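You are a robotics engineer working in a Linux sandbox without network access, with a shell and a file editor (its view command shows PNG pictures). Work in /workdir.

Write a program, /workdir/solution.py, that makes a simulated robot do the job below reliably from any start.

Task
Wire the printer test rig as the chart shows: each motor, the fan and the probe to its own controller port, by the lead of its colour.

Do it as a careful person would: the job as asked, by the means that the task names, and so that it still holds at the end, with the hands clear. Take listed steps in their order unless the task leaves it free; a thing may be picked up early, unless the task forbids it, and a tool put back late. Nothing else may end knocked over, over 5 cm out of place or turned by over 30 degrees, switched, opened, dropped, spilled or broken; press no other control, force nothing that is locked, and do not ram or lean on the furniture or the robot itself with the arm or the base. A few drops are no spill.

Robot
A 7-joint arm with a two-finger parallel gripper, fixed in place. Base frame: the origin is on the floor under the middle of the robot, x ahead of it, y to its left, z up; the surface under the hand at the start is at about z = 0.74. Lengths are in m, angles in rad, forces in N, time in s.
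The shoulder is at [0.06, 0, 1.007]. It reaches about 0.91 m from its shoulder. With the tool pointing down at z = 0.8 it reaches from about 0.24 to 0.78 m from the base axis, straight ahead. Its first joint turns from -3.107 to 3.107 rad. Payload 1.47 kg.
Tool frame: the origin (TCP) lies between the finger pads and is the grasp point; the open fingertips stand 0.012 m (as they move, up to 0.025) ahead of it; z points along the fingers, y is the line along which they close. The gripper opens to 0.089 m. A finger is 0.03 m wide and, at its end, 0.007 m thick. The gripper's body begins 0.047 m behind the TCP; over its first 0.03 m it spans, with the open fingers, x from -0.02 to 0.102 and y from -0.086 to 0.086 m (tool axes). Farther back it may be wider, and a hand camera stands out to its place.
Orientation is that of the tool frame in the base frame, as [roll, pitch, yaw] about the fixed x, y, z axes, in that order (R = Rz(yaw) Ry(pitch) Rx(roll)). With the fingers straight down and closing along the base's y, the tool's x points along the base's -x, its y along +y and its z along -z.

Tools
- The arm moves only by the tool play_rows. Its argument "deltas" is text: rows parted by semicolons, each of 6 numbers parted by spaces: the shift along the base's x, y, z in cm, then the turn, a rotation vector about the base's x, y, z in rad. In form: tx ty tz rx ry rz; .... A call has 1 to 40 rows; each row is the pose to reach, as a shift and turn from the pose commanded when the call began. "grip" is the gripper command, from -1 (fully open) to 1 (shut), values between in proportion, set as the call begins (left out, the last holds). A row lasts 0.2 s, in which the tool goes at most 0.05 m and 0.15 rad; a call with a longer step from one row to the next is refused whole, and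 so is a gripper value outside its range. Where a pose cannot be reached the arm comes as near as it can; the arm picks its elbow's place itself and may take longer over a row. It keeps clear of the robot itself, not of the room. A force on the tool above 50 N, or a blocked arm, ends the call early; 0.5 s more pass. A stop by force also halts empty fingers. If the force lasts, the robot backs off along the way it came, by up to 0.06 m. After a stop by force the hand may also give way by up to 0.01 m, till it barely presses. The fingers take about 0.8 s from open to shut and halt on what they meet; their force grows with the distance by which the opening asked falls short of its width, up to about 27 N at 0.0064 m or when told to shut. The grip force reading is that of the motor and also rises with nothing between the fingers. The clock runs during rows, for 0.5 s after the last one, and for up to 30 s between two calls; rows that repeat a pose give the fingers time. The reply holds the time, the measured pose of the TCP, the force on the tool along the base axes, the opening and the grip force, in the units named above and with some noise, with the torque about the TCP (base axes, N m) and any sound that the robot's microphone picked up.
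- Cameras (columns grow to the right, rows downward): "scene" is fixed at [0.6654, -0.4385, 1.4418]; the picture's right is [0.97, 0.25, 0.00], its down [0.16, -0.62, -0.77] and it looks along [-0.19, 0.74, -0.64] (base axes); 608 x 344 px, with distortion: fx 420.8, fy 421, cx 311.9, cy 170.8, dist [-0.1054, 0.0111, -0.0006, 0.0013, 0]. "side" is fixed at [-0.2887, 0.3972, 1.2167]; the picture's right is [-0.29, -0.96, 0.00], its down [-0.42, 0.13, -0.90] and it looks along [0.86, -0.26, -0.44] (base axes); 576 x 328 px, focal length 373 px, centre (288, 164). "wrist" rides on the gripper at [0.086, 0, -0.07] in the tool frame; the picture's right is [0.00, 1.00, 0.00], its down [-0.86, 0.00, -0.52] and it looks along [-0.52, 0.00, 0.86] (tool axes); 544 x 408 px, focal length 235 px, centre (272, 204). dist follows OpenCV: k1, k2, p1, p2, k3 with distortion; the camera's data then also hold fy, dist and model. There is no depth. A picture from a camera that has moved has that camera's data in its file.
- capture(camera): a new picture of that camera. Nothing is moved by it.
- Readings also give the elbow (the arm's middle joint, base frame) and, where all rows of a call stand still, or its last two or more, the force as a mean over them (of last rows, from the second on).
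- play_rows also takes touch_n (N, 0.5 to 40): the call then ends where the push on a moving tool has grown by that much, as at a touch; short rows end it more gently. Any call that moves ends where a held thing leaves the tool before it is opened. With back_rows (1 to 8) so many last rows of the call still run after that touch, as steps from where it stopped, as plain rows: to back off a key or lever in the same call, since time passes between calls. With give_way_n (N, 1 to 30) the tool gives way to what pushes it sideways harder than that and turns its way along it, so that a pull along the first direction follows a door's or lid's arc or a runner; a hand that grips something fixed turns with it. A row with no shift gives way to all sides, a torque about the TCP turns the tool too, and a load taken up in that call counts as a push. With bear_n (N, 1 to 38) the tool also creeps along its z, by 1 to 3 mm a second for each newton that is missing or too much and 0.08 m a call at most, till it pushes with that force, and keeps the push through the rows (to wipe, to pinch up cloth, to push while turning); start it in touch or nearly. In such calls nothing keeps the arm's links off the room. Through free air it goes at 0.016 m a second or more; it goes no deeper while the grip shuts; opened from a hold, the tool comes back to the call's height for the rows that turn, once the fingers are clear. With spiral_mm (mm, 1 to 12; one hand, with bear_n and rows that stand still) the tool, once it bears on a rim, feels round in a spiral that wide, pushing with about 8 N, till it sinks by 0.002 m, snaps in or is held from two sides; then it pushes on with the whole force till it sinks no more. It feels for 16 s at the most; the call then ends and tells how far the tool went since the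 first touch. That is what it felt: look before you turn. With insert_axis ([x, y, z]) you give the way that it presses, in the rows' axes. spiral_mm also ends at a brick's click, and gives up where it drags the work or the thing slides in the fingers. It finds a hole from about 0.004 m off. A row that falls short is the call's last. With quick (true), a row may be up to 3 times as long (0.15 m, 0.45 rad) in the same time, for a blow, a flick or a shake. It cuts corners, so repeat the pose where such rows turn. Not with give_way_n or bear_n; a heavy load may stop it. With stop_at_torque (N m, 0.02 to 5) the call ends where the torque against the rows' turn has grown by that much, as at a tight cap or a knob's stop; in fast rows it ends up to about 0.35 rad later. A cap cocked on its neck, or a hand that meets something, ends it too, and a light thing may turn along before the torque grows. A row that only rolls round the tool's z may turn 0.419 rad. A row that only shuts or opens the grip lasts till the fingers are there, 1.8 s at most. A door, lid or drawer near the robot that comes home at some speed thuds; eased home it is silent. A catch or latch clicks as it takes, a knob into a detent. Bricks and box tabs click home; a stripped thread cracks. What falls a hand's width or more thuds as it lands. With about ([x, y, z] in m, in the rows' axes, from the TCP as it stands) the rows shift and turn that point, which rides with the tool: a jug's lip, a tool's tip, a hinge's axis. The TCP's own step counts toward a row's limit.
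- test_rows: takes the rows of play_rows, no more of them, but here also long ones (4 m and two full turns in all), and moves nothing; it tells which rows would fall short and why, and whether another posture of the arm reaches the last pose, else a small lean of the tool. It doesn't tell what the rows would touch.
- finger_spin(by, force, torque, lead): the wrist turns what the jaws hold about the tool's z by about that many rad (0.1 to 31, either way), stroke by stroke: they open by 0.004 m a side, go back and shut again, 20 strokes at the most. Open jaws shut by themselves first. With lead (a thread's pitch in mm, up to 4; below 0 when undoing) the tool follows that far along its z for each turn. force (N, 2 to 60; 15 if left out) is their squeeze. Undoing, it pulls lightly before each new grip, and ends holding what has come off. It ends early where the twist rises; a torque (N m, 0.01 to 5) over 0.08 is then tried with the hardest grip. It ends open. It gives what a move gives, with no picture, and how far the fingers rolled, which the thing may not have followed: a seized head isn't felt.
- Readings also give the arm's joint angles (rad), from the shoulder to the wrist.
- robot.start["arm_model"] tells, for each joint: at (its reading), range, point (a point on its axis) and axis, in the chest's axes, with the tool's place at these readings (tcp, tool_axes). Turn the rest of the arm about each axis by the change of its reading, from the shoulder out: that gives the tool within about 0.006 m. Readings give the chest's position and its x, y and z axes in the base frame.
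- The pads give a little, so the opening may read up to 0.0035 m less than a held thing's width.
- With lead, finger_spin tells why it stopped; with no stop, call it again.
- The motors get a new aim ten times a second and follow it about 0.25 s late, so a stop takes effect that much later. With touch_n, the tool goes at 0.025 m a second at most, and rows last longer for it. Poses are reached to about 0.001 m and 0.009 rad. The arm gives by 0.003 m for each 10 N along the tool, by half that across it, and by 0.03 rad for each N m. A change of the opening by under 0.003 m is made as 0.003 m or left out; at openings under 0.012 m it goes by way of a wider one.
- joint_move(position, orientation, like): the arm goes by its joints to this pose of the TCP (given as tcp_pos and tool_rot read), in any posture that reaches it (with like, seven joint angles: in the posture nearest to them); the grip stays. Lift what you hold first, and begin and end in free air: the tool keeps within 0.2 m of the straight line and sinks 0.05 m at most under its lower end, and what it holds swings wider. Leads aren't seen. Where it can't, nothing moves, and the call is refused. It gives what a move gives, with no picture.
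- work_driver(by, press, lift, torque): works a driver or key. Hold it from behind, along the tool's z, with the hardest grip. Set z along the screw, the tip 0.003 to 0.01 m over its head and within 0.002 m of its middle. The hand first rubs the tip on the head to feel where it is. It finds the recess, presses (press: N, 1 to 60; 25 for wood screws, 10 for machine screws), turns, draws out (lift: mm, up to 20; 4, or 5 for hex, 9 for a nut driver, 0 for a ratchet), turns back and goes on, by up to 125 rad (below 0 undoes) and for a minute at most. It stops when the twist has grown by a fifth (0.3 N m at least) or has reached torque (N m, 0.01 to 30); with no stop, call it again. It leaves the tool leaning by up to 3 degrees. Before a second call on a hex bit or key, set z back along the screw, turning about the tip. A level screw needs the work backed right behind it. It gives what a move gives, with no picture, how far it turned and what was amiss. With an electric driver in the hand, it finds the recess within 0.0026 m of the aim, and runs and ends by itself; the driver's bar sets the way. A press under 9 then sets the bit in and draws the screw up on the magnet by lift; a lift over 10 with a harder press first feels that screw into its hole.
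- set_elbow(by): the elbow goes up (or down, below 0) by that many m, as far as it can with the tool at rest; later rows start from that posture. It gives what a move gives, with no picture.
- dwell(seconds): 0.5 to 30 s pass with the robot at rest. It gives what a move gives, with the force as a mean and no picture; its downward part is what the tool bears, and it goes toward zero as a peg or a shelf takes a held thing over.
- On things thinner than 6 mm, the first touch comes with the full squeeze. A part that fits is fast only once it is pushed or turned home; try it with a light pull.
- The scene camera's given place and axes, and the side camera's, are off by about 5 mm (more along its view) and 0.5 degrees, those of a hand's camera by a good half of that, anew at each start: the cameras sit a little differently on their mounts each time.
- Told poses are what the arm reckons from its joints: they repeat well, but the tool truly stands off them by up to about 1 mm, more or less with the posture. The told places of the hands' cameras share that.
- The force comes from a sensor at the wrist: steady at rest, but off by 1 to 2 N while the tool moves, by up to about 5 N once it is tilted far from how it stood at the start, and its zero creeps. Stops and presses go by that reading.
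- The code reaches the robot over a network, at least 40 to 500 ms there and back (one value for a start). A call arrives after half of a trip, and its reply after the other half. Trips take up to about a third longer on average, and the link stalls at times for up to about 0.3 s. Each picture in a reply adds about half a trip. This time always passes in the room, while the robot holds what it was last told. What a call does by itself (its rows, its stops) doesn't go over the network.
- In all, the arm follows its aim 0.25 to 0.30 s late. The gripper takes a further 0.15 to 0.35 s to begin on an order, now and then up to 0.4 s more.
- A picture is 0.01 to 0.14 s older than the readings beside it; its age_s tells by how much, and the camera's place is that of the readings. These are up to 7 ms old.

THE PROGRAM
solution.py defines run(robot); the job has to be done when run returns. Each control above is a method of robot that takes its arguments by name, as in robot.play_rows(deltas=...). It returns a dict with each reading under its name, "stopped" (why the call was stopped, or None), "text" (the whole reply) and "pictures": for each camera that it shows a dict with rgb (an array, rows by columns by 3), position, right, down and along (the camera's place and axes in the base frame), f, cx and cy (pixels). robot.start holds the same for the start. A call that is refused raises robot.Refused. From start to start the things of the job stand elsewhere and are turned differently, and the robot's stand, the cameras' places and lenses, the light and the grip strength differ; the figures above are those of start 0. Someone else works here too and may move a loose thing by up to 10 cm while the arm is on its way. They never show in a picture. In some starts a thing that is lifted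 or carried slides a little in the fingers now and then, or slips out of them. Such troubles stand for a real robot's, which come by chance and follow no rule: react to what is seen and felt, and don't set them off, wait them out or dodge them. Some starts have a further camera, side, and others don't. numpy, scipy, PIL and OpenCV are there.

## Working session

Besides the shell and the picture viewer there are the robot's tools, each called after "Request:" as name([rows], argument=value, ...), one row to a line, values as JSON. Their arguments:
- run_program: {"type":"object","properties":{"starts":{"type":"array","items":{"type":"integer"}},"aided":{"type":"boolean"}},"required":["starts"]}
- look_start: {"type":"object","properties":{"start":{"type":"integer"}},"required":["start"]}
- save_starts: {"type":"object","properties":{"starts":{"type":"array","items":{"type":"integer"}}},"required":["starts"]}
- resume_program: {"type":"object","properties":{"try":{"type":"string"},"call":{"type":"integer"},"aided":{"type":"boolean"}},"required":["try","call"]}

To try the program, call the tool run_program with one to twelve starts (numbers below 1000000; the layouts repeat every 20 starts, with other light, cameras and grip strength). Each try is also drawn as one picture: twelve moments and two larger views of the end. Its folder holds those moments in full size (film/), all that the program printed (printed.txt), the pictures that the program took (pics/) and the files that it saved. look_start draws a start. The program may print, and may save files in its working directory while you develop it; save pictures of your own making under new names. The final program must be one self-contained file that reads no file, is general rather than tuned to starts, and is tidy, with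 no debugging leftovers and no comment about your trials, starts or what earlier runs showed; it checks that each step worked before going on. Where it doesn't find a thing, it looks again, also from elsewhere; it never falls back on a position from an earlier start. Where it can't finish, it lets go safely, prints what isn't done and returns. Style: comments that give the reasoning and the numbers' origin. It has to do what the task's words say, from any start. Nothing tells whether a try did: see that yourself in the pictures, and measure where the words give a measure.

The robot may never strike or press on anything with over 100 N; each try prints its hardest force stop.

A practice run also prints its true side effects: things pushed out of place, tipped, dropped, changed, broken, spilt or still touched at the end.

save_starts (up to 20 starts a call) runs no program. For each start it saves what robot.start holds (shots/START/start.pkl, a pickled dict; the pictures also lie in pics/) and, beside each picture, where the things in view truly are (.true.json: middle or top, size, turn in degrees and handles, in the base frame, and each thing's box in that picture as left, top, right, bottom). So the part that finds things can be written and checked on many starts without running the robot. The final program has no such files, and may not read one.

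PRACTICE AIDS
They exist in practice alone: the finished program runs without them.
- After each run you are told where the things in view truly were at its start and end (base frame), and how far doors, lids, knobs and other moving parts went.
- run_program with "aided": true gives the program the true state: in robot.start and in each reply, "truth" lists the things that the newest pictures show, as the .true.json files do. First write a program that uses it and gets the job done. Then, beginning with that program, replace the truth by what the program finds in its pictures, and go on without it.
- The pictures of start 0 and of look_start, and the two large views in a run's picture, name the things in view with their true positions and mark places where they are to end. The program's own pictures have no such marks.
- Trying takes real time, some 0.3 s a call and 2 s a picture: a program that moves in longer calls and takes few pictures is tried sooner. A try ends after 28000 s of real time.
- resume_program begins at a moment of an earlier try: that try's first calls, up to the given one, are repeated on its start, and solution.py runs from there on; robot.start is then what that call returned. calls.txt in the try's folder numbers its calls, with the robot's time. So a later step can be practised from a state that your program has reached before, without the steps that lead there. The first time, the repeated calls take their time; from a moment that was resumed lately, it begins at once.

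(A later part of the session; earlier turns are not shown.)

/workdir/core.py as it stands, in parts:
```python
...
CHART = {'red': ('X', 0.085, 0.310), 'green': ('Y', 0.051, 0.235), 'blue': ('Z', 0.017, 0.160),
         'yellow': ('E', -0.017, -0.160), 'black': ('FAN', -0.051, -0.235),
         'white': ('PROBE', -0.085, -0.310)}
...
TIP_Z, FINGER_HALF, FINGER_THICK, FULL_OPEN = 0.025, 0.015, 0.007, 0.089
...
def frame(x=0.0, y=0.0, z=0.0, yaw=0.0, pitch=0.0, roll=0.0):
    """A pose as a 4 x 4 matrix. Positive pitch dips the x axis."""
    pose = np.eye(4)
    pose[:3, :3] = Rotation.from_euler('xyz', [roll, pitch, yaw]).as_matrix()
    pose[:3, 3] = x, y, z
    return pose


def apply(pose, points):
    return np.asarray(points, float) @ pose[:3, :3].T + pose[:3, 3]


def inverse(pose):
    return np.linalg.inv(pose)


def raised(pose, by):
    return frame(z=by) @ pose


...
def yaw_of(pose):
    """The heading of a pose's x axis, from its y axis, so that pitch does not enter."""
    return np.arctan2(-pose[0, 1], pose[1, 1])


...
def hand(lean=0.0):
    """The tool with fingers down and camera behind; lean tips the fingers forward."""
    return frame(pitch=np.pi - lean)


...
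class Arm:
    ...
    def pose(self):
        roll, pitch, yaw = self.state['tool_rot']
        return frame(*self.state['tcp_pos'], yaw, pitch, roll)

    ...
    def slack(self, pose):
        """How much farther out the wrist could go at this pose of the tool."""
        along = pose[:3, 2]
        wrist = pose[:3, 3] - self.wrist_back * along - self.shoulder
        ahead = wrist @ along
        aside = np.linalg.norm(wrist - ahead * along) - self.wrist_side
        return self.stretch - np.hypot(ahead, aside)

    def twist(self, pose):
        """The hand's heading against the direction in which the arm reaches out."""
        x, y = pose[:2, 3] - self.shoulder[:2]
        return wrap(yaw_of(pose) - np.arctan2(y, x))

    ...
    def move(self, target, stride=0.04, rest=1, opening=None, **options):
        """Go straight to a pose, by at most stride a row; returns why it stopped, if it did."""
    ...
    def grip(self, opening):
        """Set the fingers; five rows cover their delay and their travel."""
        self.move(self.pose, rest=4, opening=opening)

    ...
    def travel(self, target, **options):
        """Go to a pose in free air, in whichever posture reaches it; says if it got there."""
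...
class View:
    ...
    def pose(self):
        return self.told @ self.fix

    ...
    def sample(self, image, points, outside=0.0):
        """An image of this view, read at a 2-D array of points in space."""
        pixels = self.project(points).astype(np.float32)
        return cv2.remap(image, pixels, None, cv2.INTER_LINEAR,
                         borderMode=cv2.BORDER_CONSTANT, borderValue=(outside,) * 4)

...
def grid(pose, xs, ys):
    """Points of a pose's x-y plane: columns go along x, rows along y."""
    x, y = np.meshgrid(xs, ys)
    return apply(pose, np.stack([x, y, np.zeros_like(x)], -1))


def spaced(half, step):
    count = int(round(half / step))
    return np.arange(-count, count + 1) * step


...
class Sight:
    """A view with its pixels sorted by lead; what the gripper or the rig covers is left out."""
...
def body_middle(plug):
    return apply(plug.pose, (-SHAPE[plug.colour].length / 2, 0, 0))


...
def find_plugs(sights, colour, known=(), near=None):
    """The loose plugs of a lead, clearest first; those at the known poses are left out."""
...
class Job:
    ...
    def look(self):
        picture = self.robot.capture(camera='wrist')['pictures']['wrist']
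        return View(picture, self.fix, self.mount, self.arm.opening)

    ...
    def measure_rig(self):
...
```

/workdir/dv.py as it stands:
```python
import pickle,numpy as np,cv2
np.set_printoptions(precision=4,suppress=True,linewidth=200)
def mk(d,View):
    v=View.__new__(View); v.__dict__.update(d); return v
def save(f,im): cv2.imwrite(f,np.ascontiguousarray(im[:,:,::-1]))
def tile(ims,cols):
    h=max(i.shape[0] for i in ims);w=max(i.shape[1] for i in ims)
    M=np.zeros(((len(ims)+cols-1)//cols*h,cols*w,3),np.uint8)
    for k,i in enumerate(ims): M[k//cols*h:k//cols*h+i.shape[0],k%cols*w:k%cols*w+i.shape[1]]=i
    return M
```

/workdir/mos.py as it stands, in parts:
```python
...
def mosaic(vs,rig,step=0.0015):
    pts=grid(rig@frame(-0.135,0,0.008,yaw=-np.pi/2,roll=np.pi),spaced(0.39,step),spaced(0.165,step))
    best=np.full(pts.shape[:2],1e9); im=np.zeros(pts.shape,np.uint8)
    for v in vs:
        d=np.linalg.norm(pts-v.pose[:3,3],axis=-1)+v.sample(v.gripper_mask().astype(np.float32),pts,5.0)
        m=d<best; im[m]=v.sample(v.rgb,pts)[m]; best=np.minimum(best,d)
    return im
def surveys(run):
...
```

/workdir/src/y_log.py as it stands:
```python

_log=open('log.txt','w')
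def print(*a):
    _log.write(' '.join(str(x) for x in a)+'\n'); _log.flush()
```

```bash
cd /workdir && cat src/g_plan.py mos.py lg.py; sed -n 55,80p runs/009_start26/calls.txt | cut -c1-220
```

```text
# ---------------------------------------------------------------------------- the order of work

# A wired lead is stiff and hangs in a V before its two sockets. A loose plug under it
# cannot be picked up, and one within it hooks it. So each lead's V is cleared first.

def loop_gap(colour, points):
    """How far points of the bench (rig frame) lie outside the V of a wired lead."""
    low, high = sorted(CHART[colour][1:])
    half = (high - low) / 2
    depth = 0.245 - 0.55 * half         # 0.18 to 0.205 m, from the 0.4 m of cable
    back, aside = -points[..., 0], abs(points[..., 1] - low - half)
    # The sides run straight for 0.09 m, then close in to a tip that may lie 0.035 m off centre.
    slope = (half - 0.035) / (depth - 0.09)
    return np.maximum.reduce([aside - half, back - depth,
                              (aside - half + slope * (back - 0.09)) / np.hypot(1, slope)])


Step = namedtuple('Step', 'plug socket spot')       # either socket or spot is None


class Plan:
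    """Decides on the next step from one survey. All places are in the rig frame."""
    STEP = 0.005
    SHIFTS = np.stack(np.meshgrid(spaced(0.21, STEP), spaced(0.35, STEP)), -1).reshape(-1, 2)
    HANDLING = 0.15         # what one more pick and place counts for, in m of carrying

    def __init__(self, sights, rig, plugs, wired, failures):
        self.sights, self.rig, self.plugs = sights, rig, plugs
        self.wired, self.failures = wired, failures
        self.done = frozenset(colour for colour in CHART if not self.open_sockets(colour))
        self.xs, self.ys = spaced(0.17, 0.002) - 0.17, spaced(0.46, 0.002)
        self.maps = self.bench_maps()
        self.costs = {}

    def open_sockets(self, colour):
        """The lead's sockets that are still empty, the right one first."""
        return sorted((socket for socket in SOCKETS if socket[0] == colour and socket not in self.wired), key=socket_y)

    def bench_maps(self):
        """Per lead a top view of where it lies, each place taken from the nearest view."""
        points = grid(raised(self.rig, 0.004), self.xs, self.ys)
        nearest = np.argmin([np.linalg.norm(points - sight.view.pose[:3, 3], axis=-1)
                             + sight.view.sample(1 - sight.clear.astype(np.float32), points, 1.0)
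                             for sight in self.sights], 0)
        return {colour: np.choose(nearest, [sight.view.sample(sight.colours[colour] * sight.clear, points)
                                            for sight in self.sights]) for colour in CHART}

    def place(self, plug):
        """The middle of the plug's body, and its heading."""
        return apply(inverse(self.rig), body_middle(plug))[:2], yaw_of(inverse(self.rig) @ plug.pose)

    def leftward(self, colour):
        """The direction across the lead's two loose plugs."""
        ahead = sum(np.array([np.cos(yaw), np.sin(yaw)]) for _, yaw in map(self.place, self.plugs[colour]))
        ahead = ahead + (0.5, 0)        # settles the case of plugs that point apart
        return np.array([-ahead[1], ahead[0]]) / np.linalg.norm(ahead)

    def right_and_left(self, colour):
        return sorted(self.plugs[colour], key=lambda plug: self.place(plug)[0] @ self.leftward(colour))

    def clutter(self, colours, spots):
        """The share of the ground round these spots that the given leads cover."""
        total = sum((self.maps[colour] for colour in colours), np.zeros_like(self.maps['red']))
        total = cv2.blur(total, (27, 21))       # a plug between the fingers, with a margin
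        cells = np.round((spots - (self.xs[0], self.ys[0])) / 0.002).astype(int)
        return total[np.clip(cells[..., 1], 0, len(self.ys) - 1), np.clip(cells[..., 0], 0, len(self.xs) - 1)]

    def crossing(self, plug, colour):
        """How much another lead lies across this plug or where the fingers land (0 to 1)."""
        half = SHAPE[plug.colour].width / 2 + GAP + FINGER_THICK
        points = apply(inverse(self.rig), grid(plug.pose, spaced(0.015, 0.001) - 0.018, spaced(half, 0.001)))
        cells = ((points[..., :2] - (self.xs[0], self.ys[0])) / 0.002).astype(np.float32)
        # One cable right across covers about an eighth of that ground.
        return min(8 * cv2.remap(self.maps[colour], cells, None, cv2.INTER_LINEAR).mean(), 1.0)

    def trouble_with(self, plug, gone=()):
        """What it counts for to handle this plug while all but the gone leads lie as now."""
        crossed = sum(self.crossing(plug, colour) for colour in CHART if colour != plug.colour and colour not in gone)
        return 0.5 * crossed + 0.3 * self.failures.at(plug)

    def clearing(self, colour, loops):
        """The cheapest way to get a lead's plugs out of these loops: (cost, plug, shift)."""
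        if (colour, loops) in self.costs:
            return self.costs[colour, loops]

        def gap(middles, yaw):
            sleeves = middles - 0.024 * np.array([np.cos(yaw), np.sin(yaw)])
            return np.min([np.minimum(loop_gap(loop, middles) - 0.022, loop_gap(loop, sleeves) - 0.006) for loop in loops], 0)

        def shift_costs(plug):
            middle, yaw = self.place(plug)
            spots = middle + self.SHIFTS
            # Farther back than 0.235 m too much of a lead would hang over the bench's edge.
            fine = ((gap(spots, np.clip(yaw, -0.6, 0.6)) > 0.008) & (spots[:, 0] > -0.236)
                    & (spots[:, 0] < -0.05) & (abs(spots[:, 1]) < 0.35))
            others = [other for other in CHART if other != colour]
            within = sum(loop_gap(loop, spots) < 0.02 for loop in self.done)
            return (self.HANDLING + np.linalg.norm(self.SHIFTS * (1, 1.3), axis=1) + 3 * self.clutter(others, spots)
                    + 0.2 * within + 9 * ~fine + self.trouble_with(plug, loops - self.done))

        plugs = self.right_and_left(colour)
        blocking = [plug for plug in plugs if gap(*self.place(plug)) < 0]
        options = [(0.0, None, None)] if not blocking else []
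        if blocking:
            costs = [shift_costs(plug) for plug in plugs]
            across = self.SHIFTS @ self.leftward(colour)
            apart = abs((self.place(plugs[0])[0] - self.place(plugs[-1])[0]) @ self.leftward(colour))
            for index, plug in enumerate(plugs):
                # A plug stays on its own side of its twin, or the lead would get a twist.
                cost = costs[index] + 9 * (len(plugs) == 2) * (apart + (2 * index - 1) * across < 0.035)
                if any(other is not plug for other in blocking):
                    cost = cost + costs[1 - index] + 0.001 * (1 - 2 * index) * across      # the twin follows
                options.append((cost.min(), plug, self.SHIFTS[cost.argmin()]))
        self.costs[colour, loops] = min(options, key=lambda option: option[0])
        return self.costs[colour, loops]

    def order(self):
        """The order of the leads that asks for the least clearing."""
        leads = [colour for colour in CHART if self.plugs[colour]]
        handling = {}

        def cost(order):
            total = 0.0
            for index, colour in enumerate(order):
                before = frozenset(order[:index])
                if (colour, before) not in handling:
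                    handling[colour, before] = (sum(self.trouble_with(plug, before) for plug in self.plugs[colour])
                                                + (min(self.clearing(colour, before)[0], 1.5) if before else 0))
                total += handling[colour, before]
                # A lead that is half wired or has lost a plug from sight, or has failed, ...
                sockets = self.open_sockets(colour)
                total += index * (0.4 * (len(sockets) == 1) - 0.5 * (len(self.plugs[colour]) < len(sockets))
                                  - 0.15 * sum(self.failures.at(plug) for plug in self.plugs[colour]))
            return total

        return min(permutations(leads), key=cost)

    def steps(self):
        """The steps that could come next, best first."""
        order = self.order()
        print('order', order)
        clearings = []
        for index, colour in enumerate(order[1:], 1):
            if self.clearing(colour, frozenset(order[:1]))[1]:
                clearings.append(self.clearing(colour, frozenset(order[:index])))
        for cost, plug, shift in sorted(clearings, key=lambda option: self.trouble_with(option[1])):
            if cost < 9 and self.failures.at(plug) < 2:
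                middle, yaw = self.place(plug)
                spot = frame(*(middle + shift), 0.006, np.clip(yaw + 2.5 * shift[1], -0.6, 0.6))
                yield Step(plug, None, self.rig @ spot @ frame(SHAPE[plug.colour].length / 2))
        for colour in order:
            yield from self.wirings(colour)

    def wirings(self, colour):
        """The ways to wire one of a lead's plugs, best first."""
        plugs, sockets = self.right_and_left(colour), self.open_sockets(colour)
        if len(plugs) < 2:
            y = self.place(plugs[0])[0][1]
            return [Step(plugs[0], min(sockets, key=lambda socket: abs(socket_y(socket) - y)), None)]

        def cost(index):
            x, y = self.place(plugs[1 - index])[0]
            beyond = (2 * index - 1) * (socket_y(sockets[index]) - y)
            # The first plug must not pass its twin, and should drag it as little as can be.
            return np.hypot(x, beyond) + 1.0 * (beyond < 0.03) + self.trouble_with(plugs[index])

        return [Step(plugs[index], sockets[index], None) for index in sorted((0, 1), key=cost)]


class Failures:
    """Where handling a plug has failed; a plug that has since moved gets a fresh chance."""

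    def __init__(self):
        self.places = []

    def add(self, plug):
        self.places.append((plug.colour, body_middle(plug)))

    def at(self, plug):
        return sum(colour == plug.colour and np.linalg.norm(place - body_middle(plug)) < 0.015
                   for colour, place in self.places)
# mos.py rundir [first] [count] : one top view per survey
from dv import *
from core import *
import sys,glob,json,re
def pic(f):
    d=json.load(open(f[:-4]+'.json')); d['rgb']=cv2.imread(f)[:,:,::-1]; return d
def rig_of(run):
    l=[x for x in open(run+'/log.txt') if x.startswith('rig')][0]
    return frame(*map(float,re.findall(r'-?\d+\.?\d*(?:e-?\d+)?',l)))
def mosaic(vs,rig,step=0.0015):
    pts=grid(rig@frame(-0.135,0,0.008,yaw=-np.pi/2,roll=np.pi),spaced(0.39,step),spaced(0.165,step))
    best=np.full(pts.shape[:2],1e9); im=np.zeros(pts.shape,np.uint8)
    for v in vs:
        d=np.linalg.norm(pts-v.pose[:3,3],axis=-1)+v.sample(v.gripper_mask().astype(np.float32),pts,5.0)
        m=d<best; im[m]=v.sample(v.rgb,pts)[m]; best=np.minimum(best,d)
    return im
def surveys(run):
    rig=rig_of(run); S=[];cur=[]
    mount=frame(0.086,0,-0.07); mount[:3,:3]=np.array([[0,1,0],[-0.857,0,-0.515],[-0.515,0,0.857]]).T
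    for f in sorted(glob.glob(run+'/pics/*_wrist.png'),key=lambda f:int(f.split('/')[-1].split('_')[0])):
        v=View(pic(f),None,mount,0.089); t=inverse(rig)@v.tool
        if abs(t[2,3]-0.18)<0.006:
            y=round(t[1,3]*10)
            if any(y==q for q,_,_ in cur): S.append(cur);cur=[]
            cur.append((y,v,f.split('/')[-1].split('_')[0]))
        elif cur: S.append(cur);cur=[]
    if cur:S.append(cur)
    return rig,S
if __name__=='__main__':
    run=sys.argv[1]; rig,S=surveys(run)
    sel=[int(x) for x in sys.argv[2].split(',')] if len(sys.argv)>2 else range(min(12,len(S)))
    ims=[]
    for i in sel:
        im=mosaic([v for _,v,_ in S[i]],rig); cv2.putText(im,'%d call %s'%(i,S[i][0][2]),(3,212),0,.5,(0,0,0)); ims.append(im)
    print(len(S)); save('v/a.png',tile(ims,3))
import sys,re
for run in sys.argv[1:]:
    out=[]
    for l in open(run+'/log.txt'):
        l=l.strip()
        if l.startswith('SURVEY'): out.append(' | '+l.split()[1]+(l[l.index('{'):].replace("'",'').replace(' ','') if '{}' not in l else ''))
        elif l.startswith('MOVE'): w=l.split(); out.append(' '+w[1][:3]+'>'+(w[-1][:3] if w[-1] in('port','device') else 'P'))
        elif l.startswith('TROUBLE'): out.append(' !'+' '.join(l.split()[1:]).replace('the ','')[:26])
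        elif l.startswith('press 38'): out.append(' HOME')
        elif l.startswith(('DONE','Trouble','Traceback','solution.')) or 'Error' in l or 'Refused' in l: out.append(' '+l[:90])
    print(run[-7:],''.join(out))
55 68.9 s capture
56 71.4 s play_rows
57 78.0 s play_rows
58 79.8 s play_rows
59 80.8 s play_rows
60 81.9 s play_rows
61 83.0 s play_rows
62 83.0 s capture
63 84.5 s play_rows
64 87.7 s play_rows
65 87.8 s capture
66 89.9 s play_rows
67 92.0 s play_rows
68 94.1 s play_rows
69 95.3 s play_rows
70 96.4 s play_rows
71 96.5 s capture
72 99.4 s play_rows
73 100.7 s play_rows
74 100.8 s test_rows
75 102.8 s play_rows
76 102.9 s capture
77 103.0 s test_rows
78 105.4 s play_rows
79 105.5 s capture
80 105.7 s test_rows
```

Request:
resume_program(try="009_start26", call=62)

```text
start 26: the program ran to its end; ended at 100 s after 16 calls; force stops 0; side effects: rig red lead b is still touched; picture: runs/010_start26/film.png
truly, at the start (base frame, m): red lead middle [0.233, 0.35, 0.743]; red plug middle [0.338, 0.415, 0.746], turned -69.0 degrees; red plug middle [0.355, 0.37, 0.746], turned -69.0 degrees; green lead middle [0.136, 0.378, 0.743]; green plug middle [0.251, 0.427, 0.746], turned -78.0 degrees; green plug middle [0.261, 0.38, 0.746], turned -78.0 degrees; blue lead middle [0.492, 0.243, 0.743]; blue plug middle [0.533, 0.364, 0.746], turned -40.0 degrees; blue plug middle [0.57, 0.333, 0.746], turned -40.0 degrees; yellow lead middle [0.356, 0.292, 0.743]; yellow plug middle [0.469, 0.344, 0.746], turned -77.0 degrees; yellow plug middle [0.48, 0.297, 0.746], turned -77.0 degrees; black lead middle [0.574, 0.065, 0.743]; black plug middle [0.659, 0.141, 0.746], turned -66.0 degrees; black plug middle [0.696, 0.111, 0.746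], turned -59.0 degrees; white lead middle [0.56, 0.135, 0.744]
truly, at the end (base frame, m): red lead middle [0.345, 0.358, 0.75]; red plug middle [0.302, 0.472, 0.746], turned -31.0 degrees; red plug middle [0.508, 0.43, 0.766], turned -45.0 degrees; green lead middle [0.145, 0.374, 0.743]; green plug middle [0.251, 0.427, 0.746], turned -78.0 degrees; green plug middle [0.279, 0.368, 0.746], turned -85.0 degrees; blue lead middle [0.492, 0.243, 0.743]; blue plug middle [0.533, 0.364, 0.746], turned -40.0 degrees; blue plug middle [0.57, 0.333, 0.746], turned -40.0 degrees; yellow lead middle [0.356, 0.292, 0.743]; yellow plug middle [0.469, 0.344, 0.746], turned -77.0 degrees; yellow plug middle [0.48, 0.297, 0.746], turned -77.0 degrees; black lead middle [0.574, 0.065, 0.743]; black plug middle [0.659, 0.141, 0.746], turned -66.0 degrees; black plug middle [0.696, 0.111, 0.746], turned -59.0 degrees; white lead middle [0.56, 0.135, 0.744]
```

```bash
cd /workdir && cat runs/010_start26/log.txt; grep -n "rig " runs/009_start26/log.txt | head -2; head -20 runs/009_start26/log.txt | cut -c1-200
```

```text
[5 0 0] [ 4.3 -0.5  0.3] [-0.3  0.3 -0.2] [-0.3 -0.4 -0.1] None None
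[1.5 0.  0. ] [ 6.6 -0.6  0.3] [-0.1  0.  -0.2] [-0.  -0.1 -0.1] None None
[ 1.5  0.  -0. ] [ 7.5 -0.9  0.4] [-0.4 -0.2  0.2] [ 0.1 -0.6 -0.1] None None
[ 1.5 -0.   0. ] [ 8.6 -0.7  0.4] [-3.  -0.3  1. ] [-0.1 -0.4 -0.1] None None
[ 1.5 -0.   0.2] [ 9.  -0.7  0.4] [-4.2 -0.1  1.9] [-0.  -0.1 -0.1] None None
[ 1.5 -0.   0.4] [ 9.6 -0.7  0.5] [-6.2  0.   2.7] [-0.1 -0.5  0. ] None None
[1.5 0.  0.5] [11.9 -0.4  0.7] [-3.8 -0.8  1. ] [ 0.1  0.4 -0.2] None None
[ 1.5 -0.1  0.2] [12.9 -0.6  0.6] [-6.8 -0.1  2.4] [0.1 0.4 0. ] None None
[ 1.5 -0.   0.5] [12.9 -0.7  0.6] [-9.   0.1  3.1] [-0.1  0.6  0. ] None None
[1.5 0.  0.6] [13.8 -0.4  0.7] [-11.5  -0.5   2.7] [-0.2  1.2 -0.2] None None
[ 1.5 -0.   0.5] [13.9 -0.5  0.8] [-13.3  -0.7   3.4] [-0.1  1.5 -0.3] None None
[ 1.5 -0.1  0.7] [15.1 -0.3  0.8] [-13.8  -0.2   2.8] [-0.5  1.9 -0.2] None None
[ 1.5 -0.   0.6] [15.2 -0.3  0.8] [-16.4  -0.2   3.7] [-0.3  2.2 -0.2] None None
[ 1.5 -0.   0.7] [17.9 -0.6  1.1] [-13.6  -0.2   0.8] [ 0.1  1.7 -0.1] snap None
[-2  0  0] [19.  -0.6  0.9] [-5.2  0.2 -2.5] [ 0.   1.  -0.1] None None
[-2  0  0] [18.9 -0.5  0.9] [-2.7  0.3 -7. ] [-0.1  1.9  0. ] None None
1:rig [0.572 0.374 0.737] 0.784959247932688
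rig [0.572 0.374 0.737] 0.784959247932688
SURVEY 0 {}
order ('red', 'white', 'yellow', 'black', 'green', 'blue')
MOVE red [-0.164  0.154] -24.0 -> port
  grip True 0.0025 0.0148
  touch [-8.9 -0.  -0.2]
  press 24 None [-0.8 -1.1 -0.4] [-7.43, -7.48, 3.11] [0.0043, 0.0045, 0.0011]  it sank and bears again, or is held from t
  depth [-2.2  0.3 -0.2] [-0.8 -1.1 -0.4]
  press 38 None [-18.  -17.8   8.7] [-8.98, -9.01, 4.24] None 
TROUBLE no click
SURVEY 1 {'red': 1}
order ('white', 'yellow', 'black', 'green', 'blue', 'red')
MOVE black [-0.104 -0.271] -14.0 -> [-0.152 -0.336]
  grip False 0.0009 0.012
SURVEY 2 {'red': 1}
order ('white', 'yellow', 'black', 'green', 'blue', 'red')
MOVE black [-0.109 -0.224] -20.0 -> [-0.163 -0.285]
  grip True 0.0022 0.012
SURVEY 3 {'red': 1}
order ('white', 'yellow', 'black', 'green', 'blue', 'red')
```

```bash
cd /workdir && sed -i 's/abs(t\[2,3\]-0.18)<0.006/abs(t[2,3]-0.2)<0.006/' mos.py && python3 lg.py runs/009_start* | cut -c1-900 && python3 mos.py runs/009_start20 0,2,4,6,8,10,12,14,16,18,20,22
```

```text
start20  | 0 whi>P | 1 whi>P | 2 whi>P | 3 whi>P | 4 whi>P | 5 blu>P | 6 blu>P | 7 whi>P | 8 bla>por | 9 bla>dev HOME !no click | 10{bla:0} blu>P | 11{bla:0} whi>dev HOME !no click | 12{bla:0,whi:1} whi>P | 13{bla:0} yel>dev | 14{bla:0,whi:1} yel>por !no click | 15{yel:0,bla:0,whi:1} red>por | 16{yel:0,bla:0,whi:1} red>dev | 17{yel:0,bla:0,whi:1} gre>por HOME | 18{yel:0,bla:0,whi:1} gre>dev | 19{yel:0,bla:0,whi:1} blu>dev !fingers landed on somethin | 20{yel:0,bla:0,whi:1} blu>dev | 21{yel:0,bla:0,whi:1} blu>por HOME | 22{yel:0,bla:0,whi:1} whi>por !no click | 23{yel:0,bla:0,whi:0} Traceback (most recent call last):
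start22  | 0 whi>P | 1 blu>P | 2 whi>P | 3 blu>P | 4 yel>dev !no click | 5 blu>P | 6 yel>por | 7{yel:0} red>por HOME !no click | 8{yel:0} bla>P | 9{red:1,yel:0} bla>por | 10{yel:0} whi>P | 11 whi>P | 12{yel:0} whi>P | 13{red:1} bla>dev !no click | 14{red:1,bla:0} whi>por !fingers landed on somethin | 15{bla:0} red>dev | 16{red:0,bla:0} blu>por | 17{bla:0} blu>P | 18{red:0,yel:0,bla:0,whi:1} blu>dev HOME | 19{bla:0} gre>por | 20{red:0} gre>dev HOME !no click | 21{red:0,gre:0,yel:0,bla:0} whi>por | 22{red:0,gre:0,bla:0} whi>dev !no click | 23{red:0,gre:0,bla:0,whi:0} Traceback (most recent call last):
start24  | 0 bla>P | 1 whi>dev | 2{blu:1} blu>P !no posture carries plug to | 3{blu:0} whi>por | 4{blu:1} blu>P !fingers landed on somethin | 5 yel>dev | 6{blu:1} yel>por | 7{blu:1} bla>por | 8{blu:1} bla>dev | 9{blu:1} gre>P | 10{blu:1} gre>P | 11{blu:1} red>por HOME !no click | 12{red:1,blu:1} red>P | 13{red:1,blu:1} gre>por | 14{red:1,blu:1} gre>dev HOME !no click | 15{red:1,gre:0,blu:1} red>dev | 16{red:0,gre:0,blu:1} blu>por !fingers landed on somethin | 17{red:0,gre:0,blu:1} blu>por !fingers landed on somethin | 18{gre:0,blu:1} blu>por !fingers landed on somethin | 19{red:0,gre:0,blu:1} blu>por !fingers landed on somethin | 20{red:0,gre:0,blu:1} blu>por !fingers landed on somethin | 21{red:0,gre:0,blu:1} blu>por !fingers landed on somethin | 22{red:0,gre:0,blu:1} blu>por !fingers landed on somethin | 23{red:0,gre:0,blu:1} blu>por !fingers landed on somethin | 24{red:0,gre:0,blu:1} 
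start25  | 0 bla>P | 1 bla>P | 2 whi>por | 3 whi>dev | 4 blu>P | 5 blu>P | 6 yel>dev | 7 yel>por !no click | 8{red:1,yel:0} gre>por HOME | 9{red:1,yel:0} red>P !fingers landed on somethin | 10{yel:0} gre>dev | 11{yel:0} bla>por | 12{red:1,yel:0} bla>dev !no posture carries plug to | 13{red:1,yel:0} bla>dev !no posture carries plug to | 14{yel:0} bla>dev !no posture carries plug to | 15{red:1,yel:0} bla>dev !no posture carries plug to | 16{yel:0} bla>dev !no posture carries plug to | 17{red:1,yel:0} bla>dev !no posture carries plug to | 18{red:1,yel:0} bla>dev !no posture carries plug to | 19{yel:0} bla>dev !no posture carries plug to | 20{yel:0} bla>dev !no posture carries plug to | 21{red:1,yel:0} red>P !fingers landed on somethin | 22{yel:0} red>dev !fingers landed on somethin | 23{red:1,yel:0} blu>dev !fingers landed on somethin | 24{red:1,yel:0} bla>dev !no posture carries plug to | 
start26  | 0 red>por HOME !no click | 1{red:1} bla>P | 2{red:1} bla>P | 3{red:1} whi>por HOME !no click | 4{red:1,whi:1} whi>P | 5{red:1,whi:1} blu>P | 6{red:1,whi:1} yel>dev | 7{red:1,whi:1} blu>P !fingers landed on somethin | 8{red:1,whi:1} blu>P !fingers landed on somethin | 9{red:1,blu:1,whi:1} yel>por | 10{red:1,whi:1} bla>por HOME !no click | 11{red:1,bla:1,whi:1} gre>por !fingers landed on somethin | 12{red:1,bla:1,whi:1} gre>por !fingers landed on somethin | 13{red:1,bla:1,whi:1} gre>por !fingers landed on somethin | 14{red:1,bla:1,whi:1} bla>dev !no posture carries plug to | 15{red:1,bla:1,whi:1} blu>dev | 16{red:1,bla:1,whi:1} blu>por !fingers landed on somethin | 17{red:1,bla:1,whi:1} blu>por !fingers landed on somethin | 18{red:1,bla:1,whi:1} blu>por !fingers landed on somethin | 19{red:1,bla:1,whi:1} blu>por !fingers landed on somethin | 20{red:1,bla:1,whi:1} blu>por !finger
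start27  | 0 blu>P | 1 whi>P | 2 blu>P | 3 whi>P | 4 bla>dev | 5 bla>por | 6 yel>P !fingers landed on somethin | 7 whi>por | 8 whi>dev HOME !no click | 9{whi:0} yel>P | 10{whi:0} yel>P !fingers landed on somethin | 11{whi:0} red>por HOME !no click | 12{red:1,whi:0} red>P | 13{red:1,whi:0} gre>por | 14{red:1,whi:0} gre>dev | 15{red:1,whi:0} blu>P | 16{red:1,whi:0} yel>dev HOME | 17{red:1,whi:0} blu>P !blue plug is no longer whe | 18{red:1,whi:0} blu>P !blue plug is no longer whe | 19{red:1,whi:0} yel>por !fingers landed on somethin | 20{red:1,whi:0} yel>por | 21{red:1,whi:0} red>por !lead holds back: stopped i | 22{red:0,whi:0} blu>dev | 23{red:1,whi:0} red>P | 24{red:1,whi:0} blu>por !fingers landed on somethin | 25{red:1,whi:0} blu>por !fingers landed on somethin | 26{red:1,whi:0} blu>por !fingers landed on somethin | 27{red:1,whi:0} blu>por !fingers landed on somethin DONE 8 935.7
start29  | 0 blu>P | 1 blu>P | 2 yel>dev | 3 yel>por | 4 whi>P | 5 bla>por !lead holds back: stopped i | 6 whi>P | 7 bla>por !no click | 8{bla:1} gre>P | 9{bla:1} red>por !no click | 10{bla:1} red>por !fingers landed on somethin | 11{bla:1} red>dev HOME !no click | 12{red:1} bla>dev | 13{red:1,bla:0} gre>por HOME | 14{bla:0} gre>dev HOME !no click | 15{red:1,gre:0,bla:0} blu>dev HOME !no click | 16{gre:0,blu:1,bla:0} blu>P !fingers landed on somethin | 17{red:1,gre:0,blu:1,bla:0} blu>P !fingers landed on somethin | 18{red:1,gre:0,blu:1,bla:0} whi>dev !no click | 19{gre:0,blu:1,bla:0,whi:1} blu>por HOME !no click | 20{red:1,gre:0,blu:0,bla:0,whi:1} whi>dev !lead holds back: stopped i | 21{gre:0,blu:0,bla:0,whi:1} whi>dev !lead holds back: stopped i | 22{gre:0,blu:0,bla:0,whi:1} whi>dev !lead holds back: stopped i | 23{red:1,gre:0,blu:0,bla:0,whi:1} whi>dev !lead holds back: stopped i | 24
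start32  | 0 gre>P | 1 red>por !no click | 2{red:1} bla>P | 3{red:1} red>P | 4{red:1} bla>P | 5{red:1} whi>por | 6{red:1} whi>dev HOME !no click | 7{red:1,whi:0} blu>P !fingers landed on somethin | 8{red:1,whi:0} blu>P !fingers landed on somethin | 9{red:1,whi:0} yel>dev HOME | 10{red:1,whi:0} yel>por | 11{red:1,whi:0} gre>por HOME | 12{red:1,whi:0} gre>dev | 13{red:1,whi:0} blu>dev | 14{red:1,whi:0} blu>por !fingers landed on somethin | 15{red:1,whi:0} blu>por !fingers landed on somethin | 16{red:1,whi:0} blu>por HOME | 17{red:1,whi:0} bla>por | 18{red:1,whi:0} bla>dev HOME | 19{red:1,whi:0} red>dev | 20{red:0,whi:0} Traceback (most recent call last):
start34  | 0 bla>P | 1 bla>P | 2 whi>por HOME !no click | 3{whi:1} whi>P | 4{whi:1} blu>P | 5{whi:1} blu>P | 6{whi:1} yel>dev | 7{whi:1} blu>P | 8{whi:1} yel>por !no click | 9{yel:0,whi:1} bla>por HOME | 10{yel:0,whi:1} whi>P | 11{yel:0,whi:1} whi>P | 12{yel:0,whi:1} whi>P | 13{yel:0,whi:1} whi>P | 14{yel:0,whi:1} whi>P | 15{yel:0,whi:1} whi>P | 16{yel:0,whi:1} whi>P | 17{yel:0,whi:1} whi>P | 18{yel:0,whi:1} whi>P | 19{yel:0,whi:1} whi>P | 20{yel:0,whi:1} whi>P | 21{yel:0,whi:1} whi>P | 22{yel:0,whi:1} whi>P | 23{yel:0,whi:1} whi>P | 24{yel:0,whi:1} whi>P | 25{yel:0,whi:1} whi>P | 26{yel:0,whi:1} whi>P | 27{yel:0,whi:1} whi>P DONE 2 1595.6
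start36  | 0 bla>P | 1 whi>por | 2 whi>dev !no click | 3 whi>dev HOME !no click | 4{whi:0} blu>P | 5{whi:0} yel>dev | 6{whi:0} blu>P | 7{whi:0} blu>P !fingers landed on somethin | 8{whi:0} blu>P !fingers landed on somethin | 9{whi:0} yel>por | 10{whi:0} gre>P | 11{whi:0} red>por | 12{whi:0} red>dev | 13{whi:0} gre>por | 14{whi:0} gre>dev !no posture carries plug to | 15{whi:0} gre>dev !no posture carries plug to | 16{whi:0} gre>dev !no posture carries plug to | 17{whi:0} gre>dev !no posture carries plug to | 18{whi:0} blu>por HOME | 19{whi:0} blu>dev !fingers landed on somethin | 20{whi:0} blu>dev !fingers landed on somethin | 21{whi:0} blu>dev !lead holds back: stopped i | 22{whi:0} blu>dev !fingers landed on somethin | 23{whi:0} blu>dev !fingers landed on somethin | 24{whi:0} blu>dev !fingers landed on somethin | 25{whi:0} blu>dev !fingers landed on somethin | 26{whi:0} blu>dev !finger
24
```

View /workdir/v/a.png

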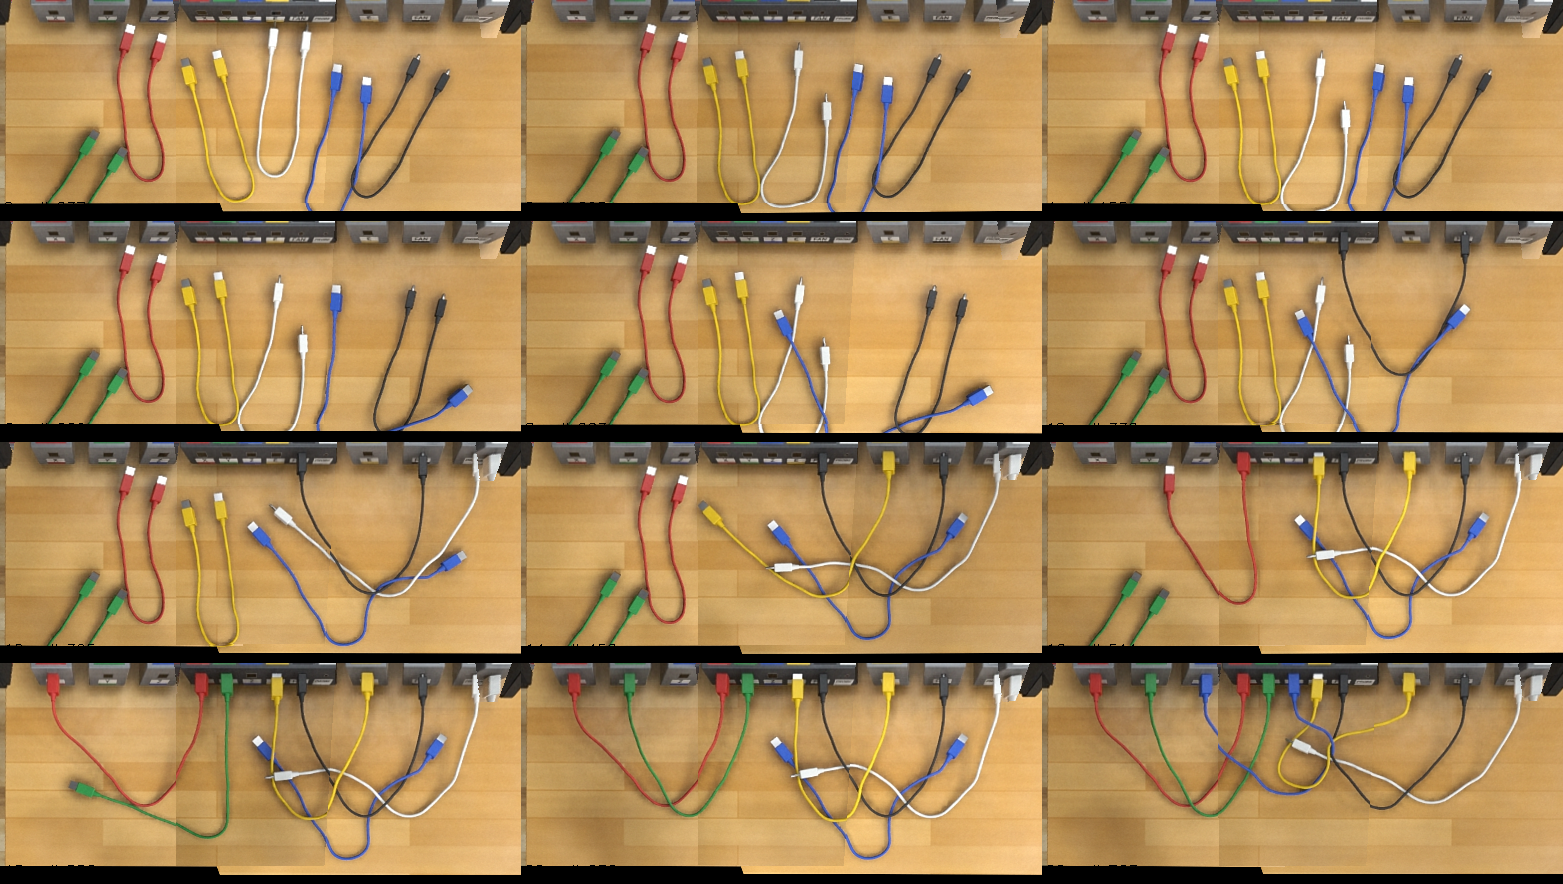

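```bash
cd /workdir && cat > mos2.py <<'E'
# mos2.py run:idx,idx run:idx ... 
from mos import *
ims=[]
for a in sys.argv[1:]:
    run,sel=a.split(':'); run=glob.glob('runs/'+run.replace('s','_start'))[0]; rig,S=surveys(run)
    for i in sel.split(','):
        i=int(i); i=min(i,len(S)-1)
        im=mosaic([v for _,v,_ in S[i]],rig); cv2.putText(im,'%s #%d call %s'%(run[-2:],i,S[i][0][2]),(3,200),0,.5,(0,0,0)); ims.append(im)
save('v/a.png',tile(ims,3))
E
python3 mos2.py 009s24:0,2,16 009s25:0,9,12 009s26:0,7,16 009s27:0,17,25 009s36:0,7,19
```

```text
(no output)
```

View /workdir/v/a.png

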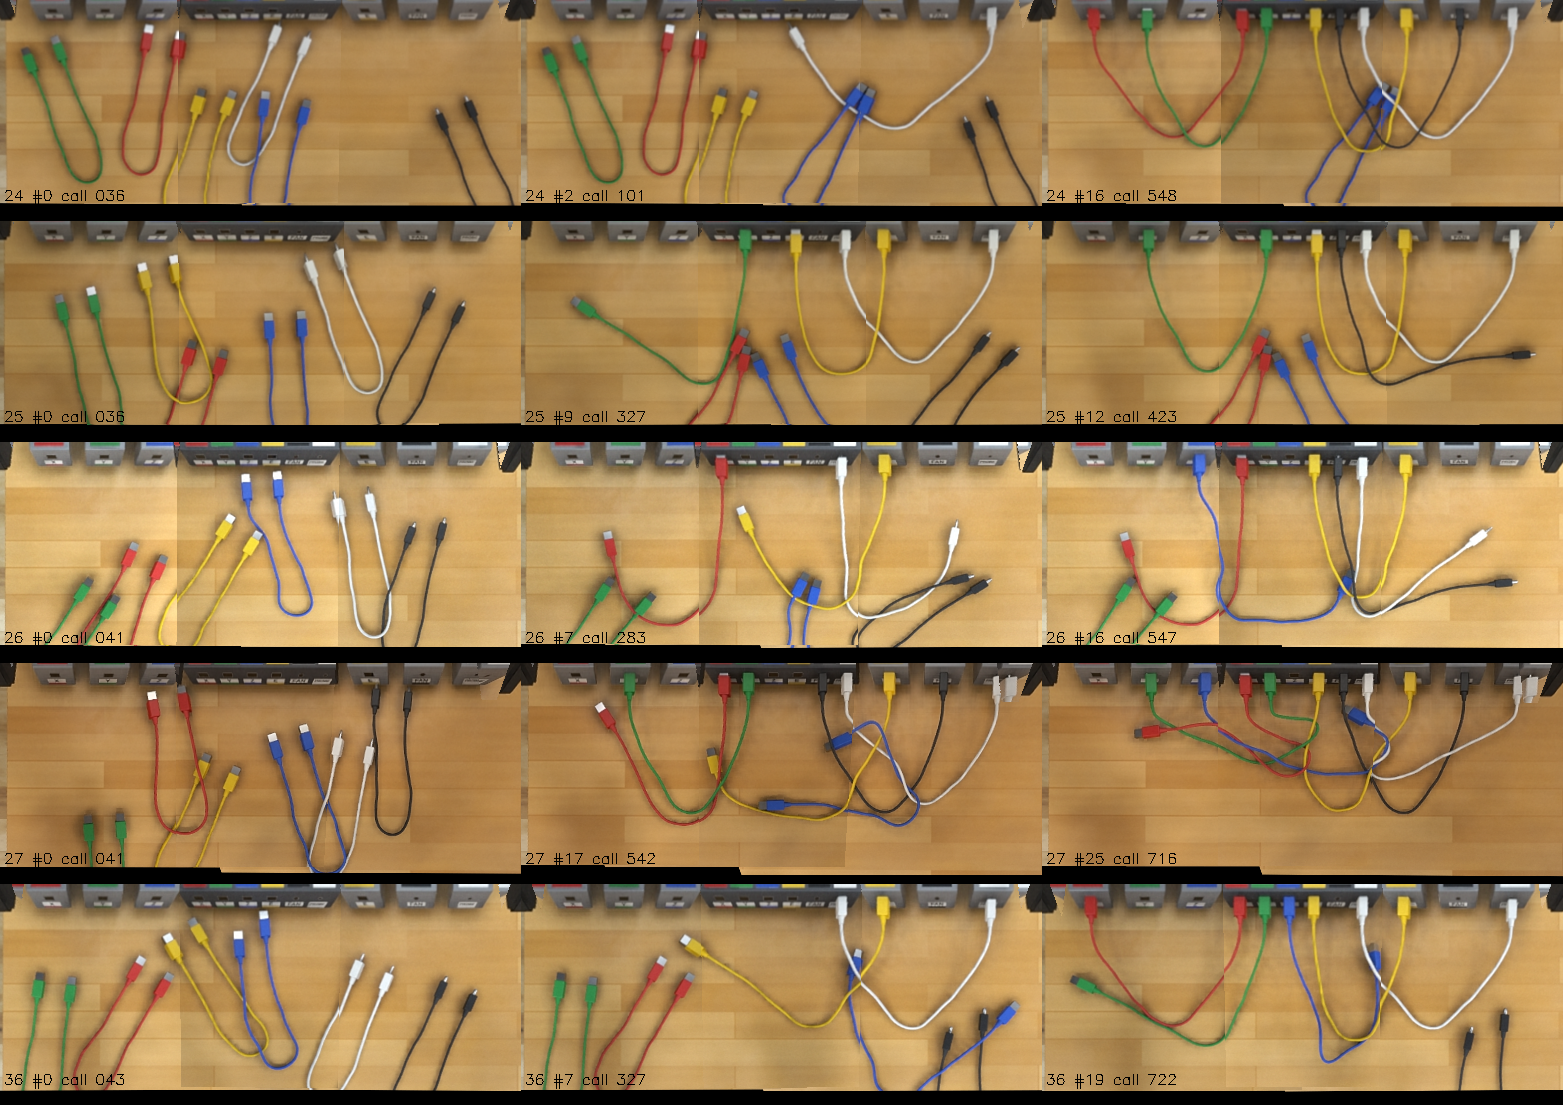

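```bash
cd /workdir && cat build.sh dv.py && cat > exp2.py <<'E'
import pickle
np.set_printoptions(precision=3,suppress=True,linewidth=200)
def survey6(j):
    sights=[]
    for x,y in ((-0.09,0.25),(-0.09,0),(-0.09,-0.25),(-0.26,-0.25),(-0.26,0),(-0.26,0.25)):
        spots = [j.rig @ frame(x - 0.04 * k, y * (1 - 0.6 * k), 0.2) @ hand(-0.22) for k in np.linspace(0, 1, 11)]
        spot = next((spot for spot in spots if j.arm.slack(spot) > 0.012), spots[-1])
        if j.arm.travel(spot, opening=FULL_OPEN):
            sights.append(Sight(j.look(), j.rig))
    return sights
def tip_of(j,sights,colour):
    xs,ys=spaced(0.23,0.002)-0.23,spaced(0.46,0.002)
    points=grid(raised(j.rig,0.003),xs,ys)
    nearest=np.argmin([np.linalg.norm(points-s.view.pose[:3,3],axis=-1)+s.view.sample(1-s.clear.astype(np.float32),points,1.0) for s in sights],0)
    m=np.choose(nearest,[s.view.sample(s.colours[colour]*s.clear,points) for s in sights])
    plugs=find_plugs(sights,colour)[:2]
    P=points[m>0.4]; mid=np.mean([body_middle(p) for p in plugs],0)
    P=P[np.linalg.norm(P-mid,axis=1)<0.24]
    d=np.linalg.norm(P-mid,axis=1); far=P[d>np.percentile(d,97)].mean(0)
    return far,np.arctan2(*(mid-far)[1::-1]),plugs
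def run(robot):
    j=Job(robot); arm=j.arm
    j.measure_rig(); print('rig',j.rig[:3,3],yaw_of(j.rig))
    for colour in ORDER:
        sights=survey6(j)
        tip,yaw,plugs=tip_of(j,sights,colour); print(colour,apply(inverse(j.rig),tip),yaw-yaw_of(j.rig))
        y=np.mean(CHART[colour][1:])
        side=1 if arm.twist(arm.pose)>0 else -1
        side=np.sign(arm.state['joint angles'][6])
        hold=frame(z=TIP_Z+0.001,yaw=side*np.pi/2)@hand()
        g=frame(tip[0],tip[1],j.rig[2,3],yaw)@hold
        arm.travel(raised(g,0.05),opening=0.022)
        arm.move(g,touch_n=4); print('high',arm.pose[2,3]-g[2,3]); arm.grip(0); print('width',arm.opening)
        robot.capture(camera='scene')
        print(arm.move(raised(g,0.15),touch_n=5)); robot.capture(camera='scene')
        print(arm.move(raised(g,0.30),touch_n=5),arm.force,arm.opening); robot.capture(camera='scene'); j.look()
        P=j.rig@frame(-0.12,y)
        arm.move(P@frame(z=0.30)@hold,stride=0.02); robot.capture(camera='scene')
        for a in (0.3,0.8,1.2,np.pi/2):
            arm.move(P@frame(-0.23*np.sin(a),0,0.002+0.24*np.cos(a))@hold,stride=0.02)
            if a in(0.8,np.pi/2): robot.capture(camera='scene')
        arm.grip(0.022); arm.move(raised(arm.pose,0.05))
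    survey6(j)
ORDER=('red','yellow','white')
E
sh build.sh && cat core.py src/y_log.py exp2.py > solution.py
```

```text
cat src/a_model.py src/b_arm.py src/c_view.py src/d_rig.py src/e_leads.py src/f_find.py src/g_plan.py src/g_job.py > core.py
cat core.py src/y_log.py src/z_dev.py > solution.py
import pickle,numpy as np,cv2
np.set_printoptions(precision=4,suppress=True,linewidth=200)
def mk(d,View):
    v=View.__new__(View); v.__dict__.update(d); return v
def save(f,im): cv2.imwrite(f,np.ascontiguousarray(im[:,:,::-1]))
def tile(ims,cols):
    h=max(i.shape[0] for i in ims);w=max(i.shape[1] for i in ims)
    M=np.zeros(((len(ims)+cols-1)//cols*h,cols*w,3),np.uint8)
    for k,i in enumerate(ims): M[k//cols*h:k//cols*h+i.shape[0],k%cols*w:k%cols*w+i.shape[1]]=i
    return M
```

Request:
run_program(starts=[0,5])

```text
start 0: the program ran to its end; ended at 225 s after 164 calls; force stops 0; side effects: none; picture: runs/011_start0/film.png
truly, at the start (base frame, m): red lead middle [0.369, 0.362, 0.743]; red plug middle [0.445, 0.466, 0.746], turned -61.0 degrees; red plug middle [0.468, 0.424, 0.746], turned -61.0 degrees; green lead middle [0.184, 0.345, 0.743]; green plug middle [0.298, 0.396, 0.746], turned -77.0 degrees; green plug middle [0.309, 0.349, 0.746], turned -77.0 degrees; blue lead middle [0.534, 0.111, 0.744]; blue plug middle [0.627, 0.201, 0.746], turned -56.0 degrees; blue plug middle [0.645, 0.156, 0.746], turned -50.0 degrees; yellow lead middle [0.434, 0.247, 0.743]; yellow plug middle [0.476, 0.365, 0.746], turned -31.0 degrees; yellow plug middle [0.518, 0.34, 0.746], turned -31.0 degrees; black lead middle [0.613, 0.075, 0.744]; black plug middle [0.722, 0.133, 0.746], turned -70.0 degrees; black plug middle [0.736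, 0.087, 0.746], turned -74.0 degrees; white lead middle [0.523, 0.219, 0.743]
truly, at the end (base frame, m): red lead middle [0.26, 0.292, 0.744]; red plug middle [0.326, 0.386, 0.746], turned -82.0 degrees; red plug middle [0.39, 0.328, 0.746], turned -69.0 degrees; green lead middle [0.184, 0.345, 0.743]; green plug middle [0.298, 0.397, 0.746], turned -76.0 degrees; green plug middle [0.309, 0.349, 0.746], turned -76.0 degrees; blue lead middle [0.535, 0.111, 0.744]; blue plug middle [0.627, 0.201, 0.746], turned -56.0 degrees; blue plug middle [0.646, 0.157, 0.746], turned -50.0 degrees; yellow lead middle [0.435, 0.099, 0.745]; yellow plug middle [0.542, 0.177, 0.746], turned -69.0 degrees; yellow plug middle [0.548, 0.118, 0.746], turned -53.0 degrees; black lead middle [0.613, 0.076, 0.744]; black plug middle [0.722, 0.133, 0.746], turned -70.0 degrees; black plug middle [0.736, 0.087, 0.746], turned -74.0 degrees; white lead middle [0.523, 0.218, 0.743]

start 5: the program ran to its end; ended at 236 s after 164 calls; force stops 0; side effects: none; picture: runs/011_start5/film.png
truly, at the start (base frame, m): red lead middle [0.328, -0.071, 0.743]; red plug middle [0.453, -0.084, 0.746], turned -107.0 degrees; red plug middle [0.439, -0.13, 0.746], turned -107.0 degrees; green lead middle [0.406, 0.058, 0.743]; green plug middle [0.52, 0.11, 0.746], turned -76.0 degrees; green plug middle [0.531, 0.063, 0.746], turned -76.0 degrees; blue lead middle [0.372, -0.232, 0.743]; blue plug middle [0.493, -0.201, 0.746], turned -87.0 degrees; blue plug middle [0.496, -0.249, 0.746], turned -87.0 degrees; yellow lead middle [0.454, -0.066, 0.744]; yellow plug middle [0.566, -0.012, 0.746], turned -76.0 degrees; yellow plug middle [0.578, -0.058, 0.746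], turned -76.0 degrees; black lead middle [0.414, -0.413, 0.743]; black plug middle [0.534, -0.443, 0.746], turned -115.0 degrees; black plug middle [0.514, -0.486, 0.746], turned -115.0 degrees; white lead middle [0.474, -0.326, 0.743]
truly, at the end (base frame, m): red lead middle [0.335, 0.016, 0.744]; red plug middle [0.456, 0.06, 0.746], turned -88.0 degrees; red plug middle [0.458, -0.016, 0.746], turned -86.0 degrees; green lead middle [0.406, 0.057, 0.743]; green plug middle [0.52, 0.11, 0.746], turned -76.0 degrees; green plug middle [0.531, 0.063, 0.746], turned -76.0 degrees; blue lead middle [0.372, -0.232, 0.743]; blue plug middle [0.493, -0.201, 0.746], turned -87.0 degrees; blue plug middle [0.496, -0.249, 0.746], turned -87.0 degrees; yellow lead middle [0.337, -0.277, 0.744]; yellow plug middle [0.454, -0.238, 0.746], turned -94.0 degrees; yellow plug middle [0.461, -0.322, 0.746], turned -91.0 degrees; black lead middle [0.412, -0.415, 0.743]; black plug middle [0.531, -0.441, 0.746], turned -109.0 degrees; black plug middle [0.514, -0.486, 0.746], turned -115.0 degrees; white lead middle [0.474, -0.326, 0.743]
```

```bash
cd /workdir && cat runs/011_start0/log.txt runs/011_start5/log.txt; cat > sc.py <<'E'
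from dv import *
import sys,glob
fs=sorted(glob.glob(sys.argv[1]+'/pics/*_scene.png'))
a,b=int(sys.argv[2]),int(sys.argv[3])
save('v/b.png',tile([cv2.imread(f)[:,:,::-1] for f in fs[a:b]],3))
E
python3 sc.py runs/011_start5 1 13
```

```text
rig [0.608 0.338 0.74 ] 0.7852813221205807
red [-0.236  0.17   0.003] 0.07008679757315217
high 0.00020277548932756684
width 0.0032
None
None [-0.6  0.1  0. ] 0.0024
yellow [-0.267  0.033  0.003] 0.27000865324054624
high -0.0005972245106724561
width 0.0036
None
None [-0.1 -0.2 -0.2] 0.0032
white [-0.23  -0.015  0.003] -0.11242825919284438
high 0.0030027754893275915
width 0.0
None
None [-0.3  0.1  0.3] 0.0
rig [ 0.619 -0.189  0.74 ] 0.0010056382036618741
red [-0.372  0.141  0.003] -0.2829725871863646
high 0.0001767157054450852
width 0.0032
None
None [ 0.1  0.  -0.6] 0.0032
yellow [-0.243  0.115  0.003] 0.19696454927643503
high -0.00042328429455495975
width 0.0036
None
None [ 0.  -0.4 -0.5] 0.0032
white [-0.182 -0.213  0.003] 0.6751262260270071
high 0.00287671570544501
width 0.0
None
None [-0.1 -0.5 -0.3] 0.0
```

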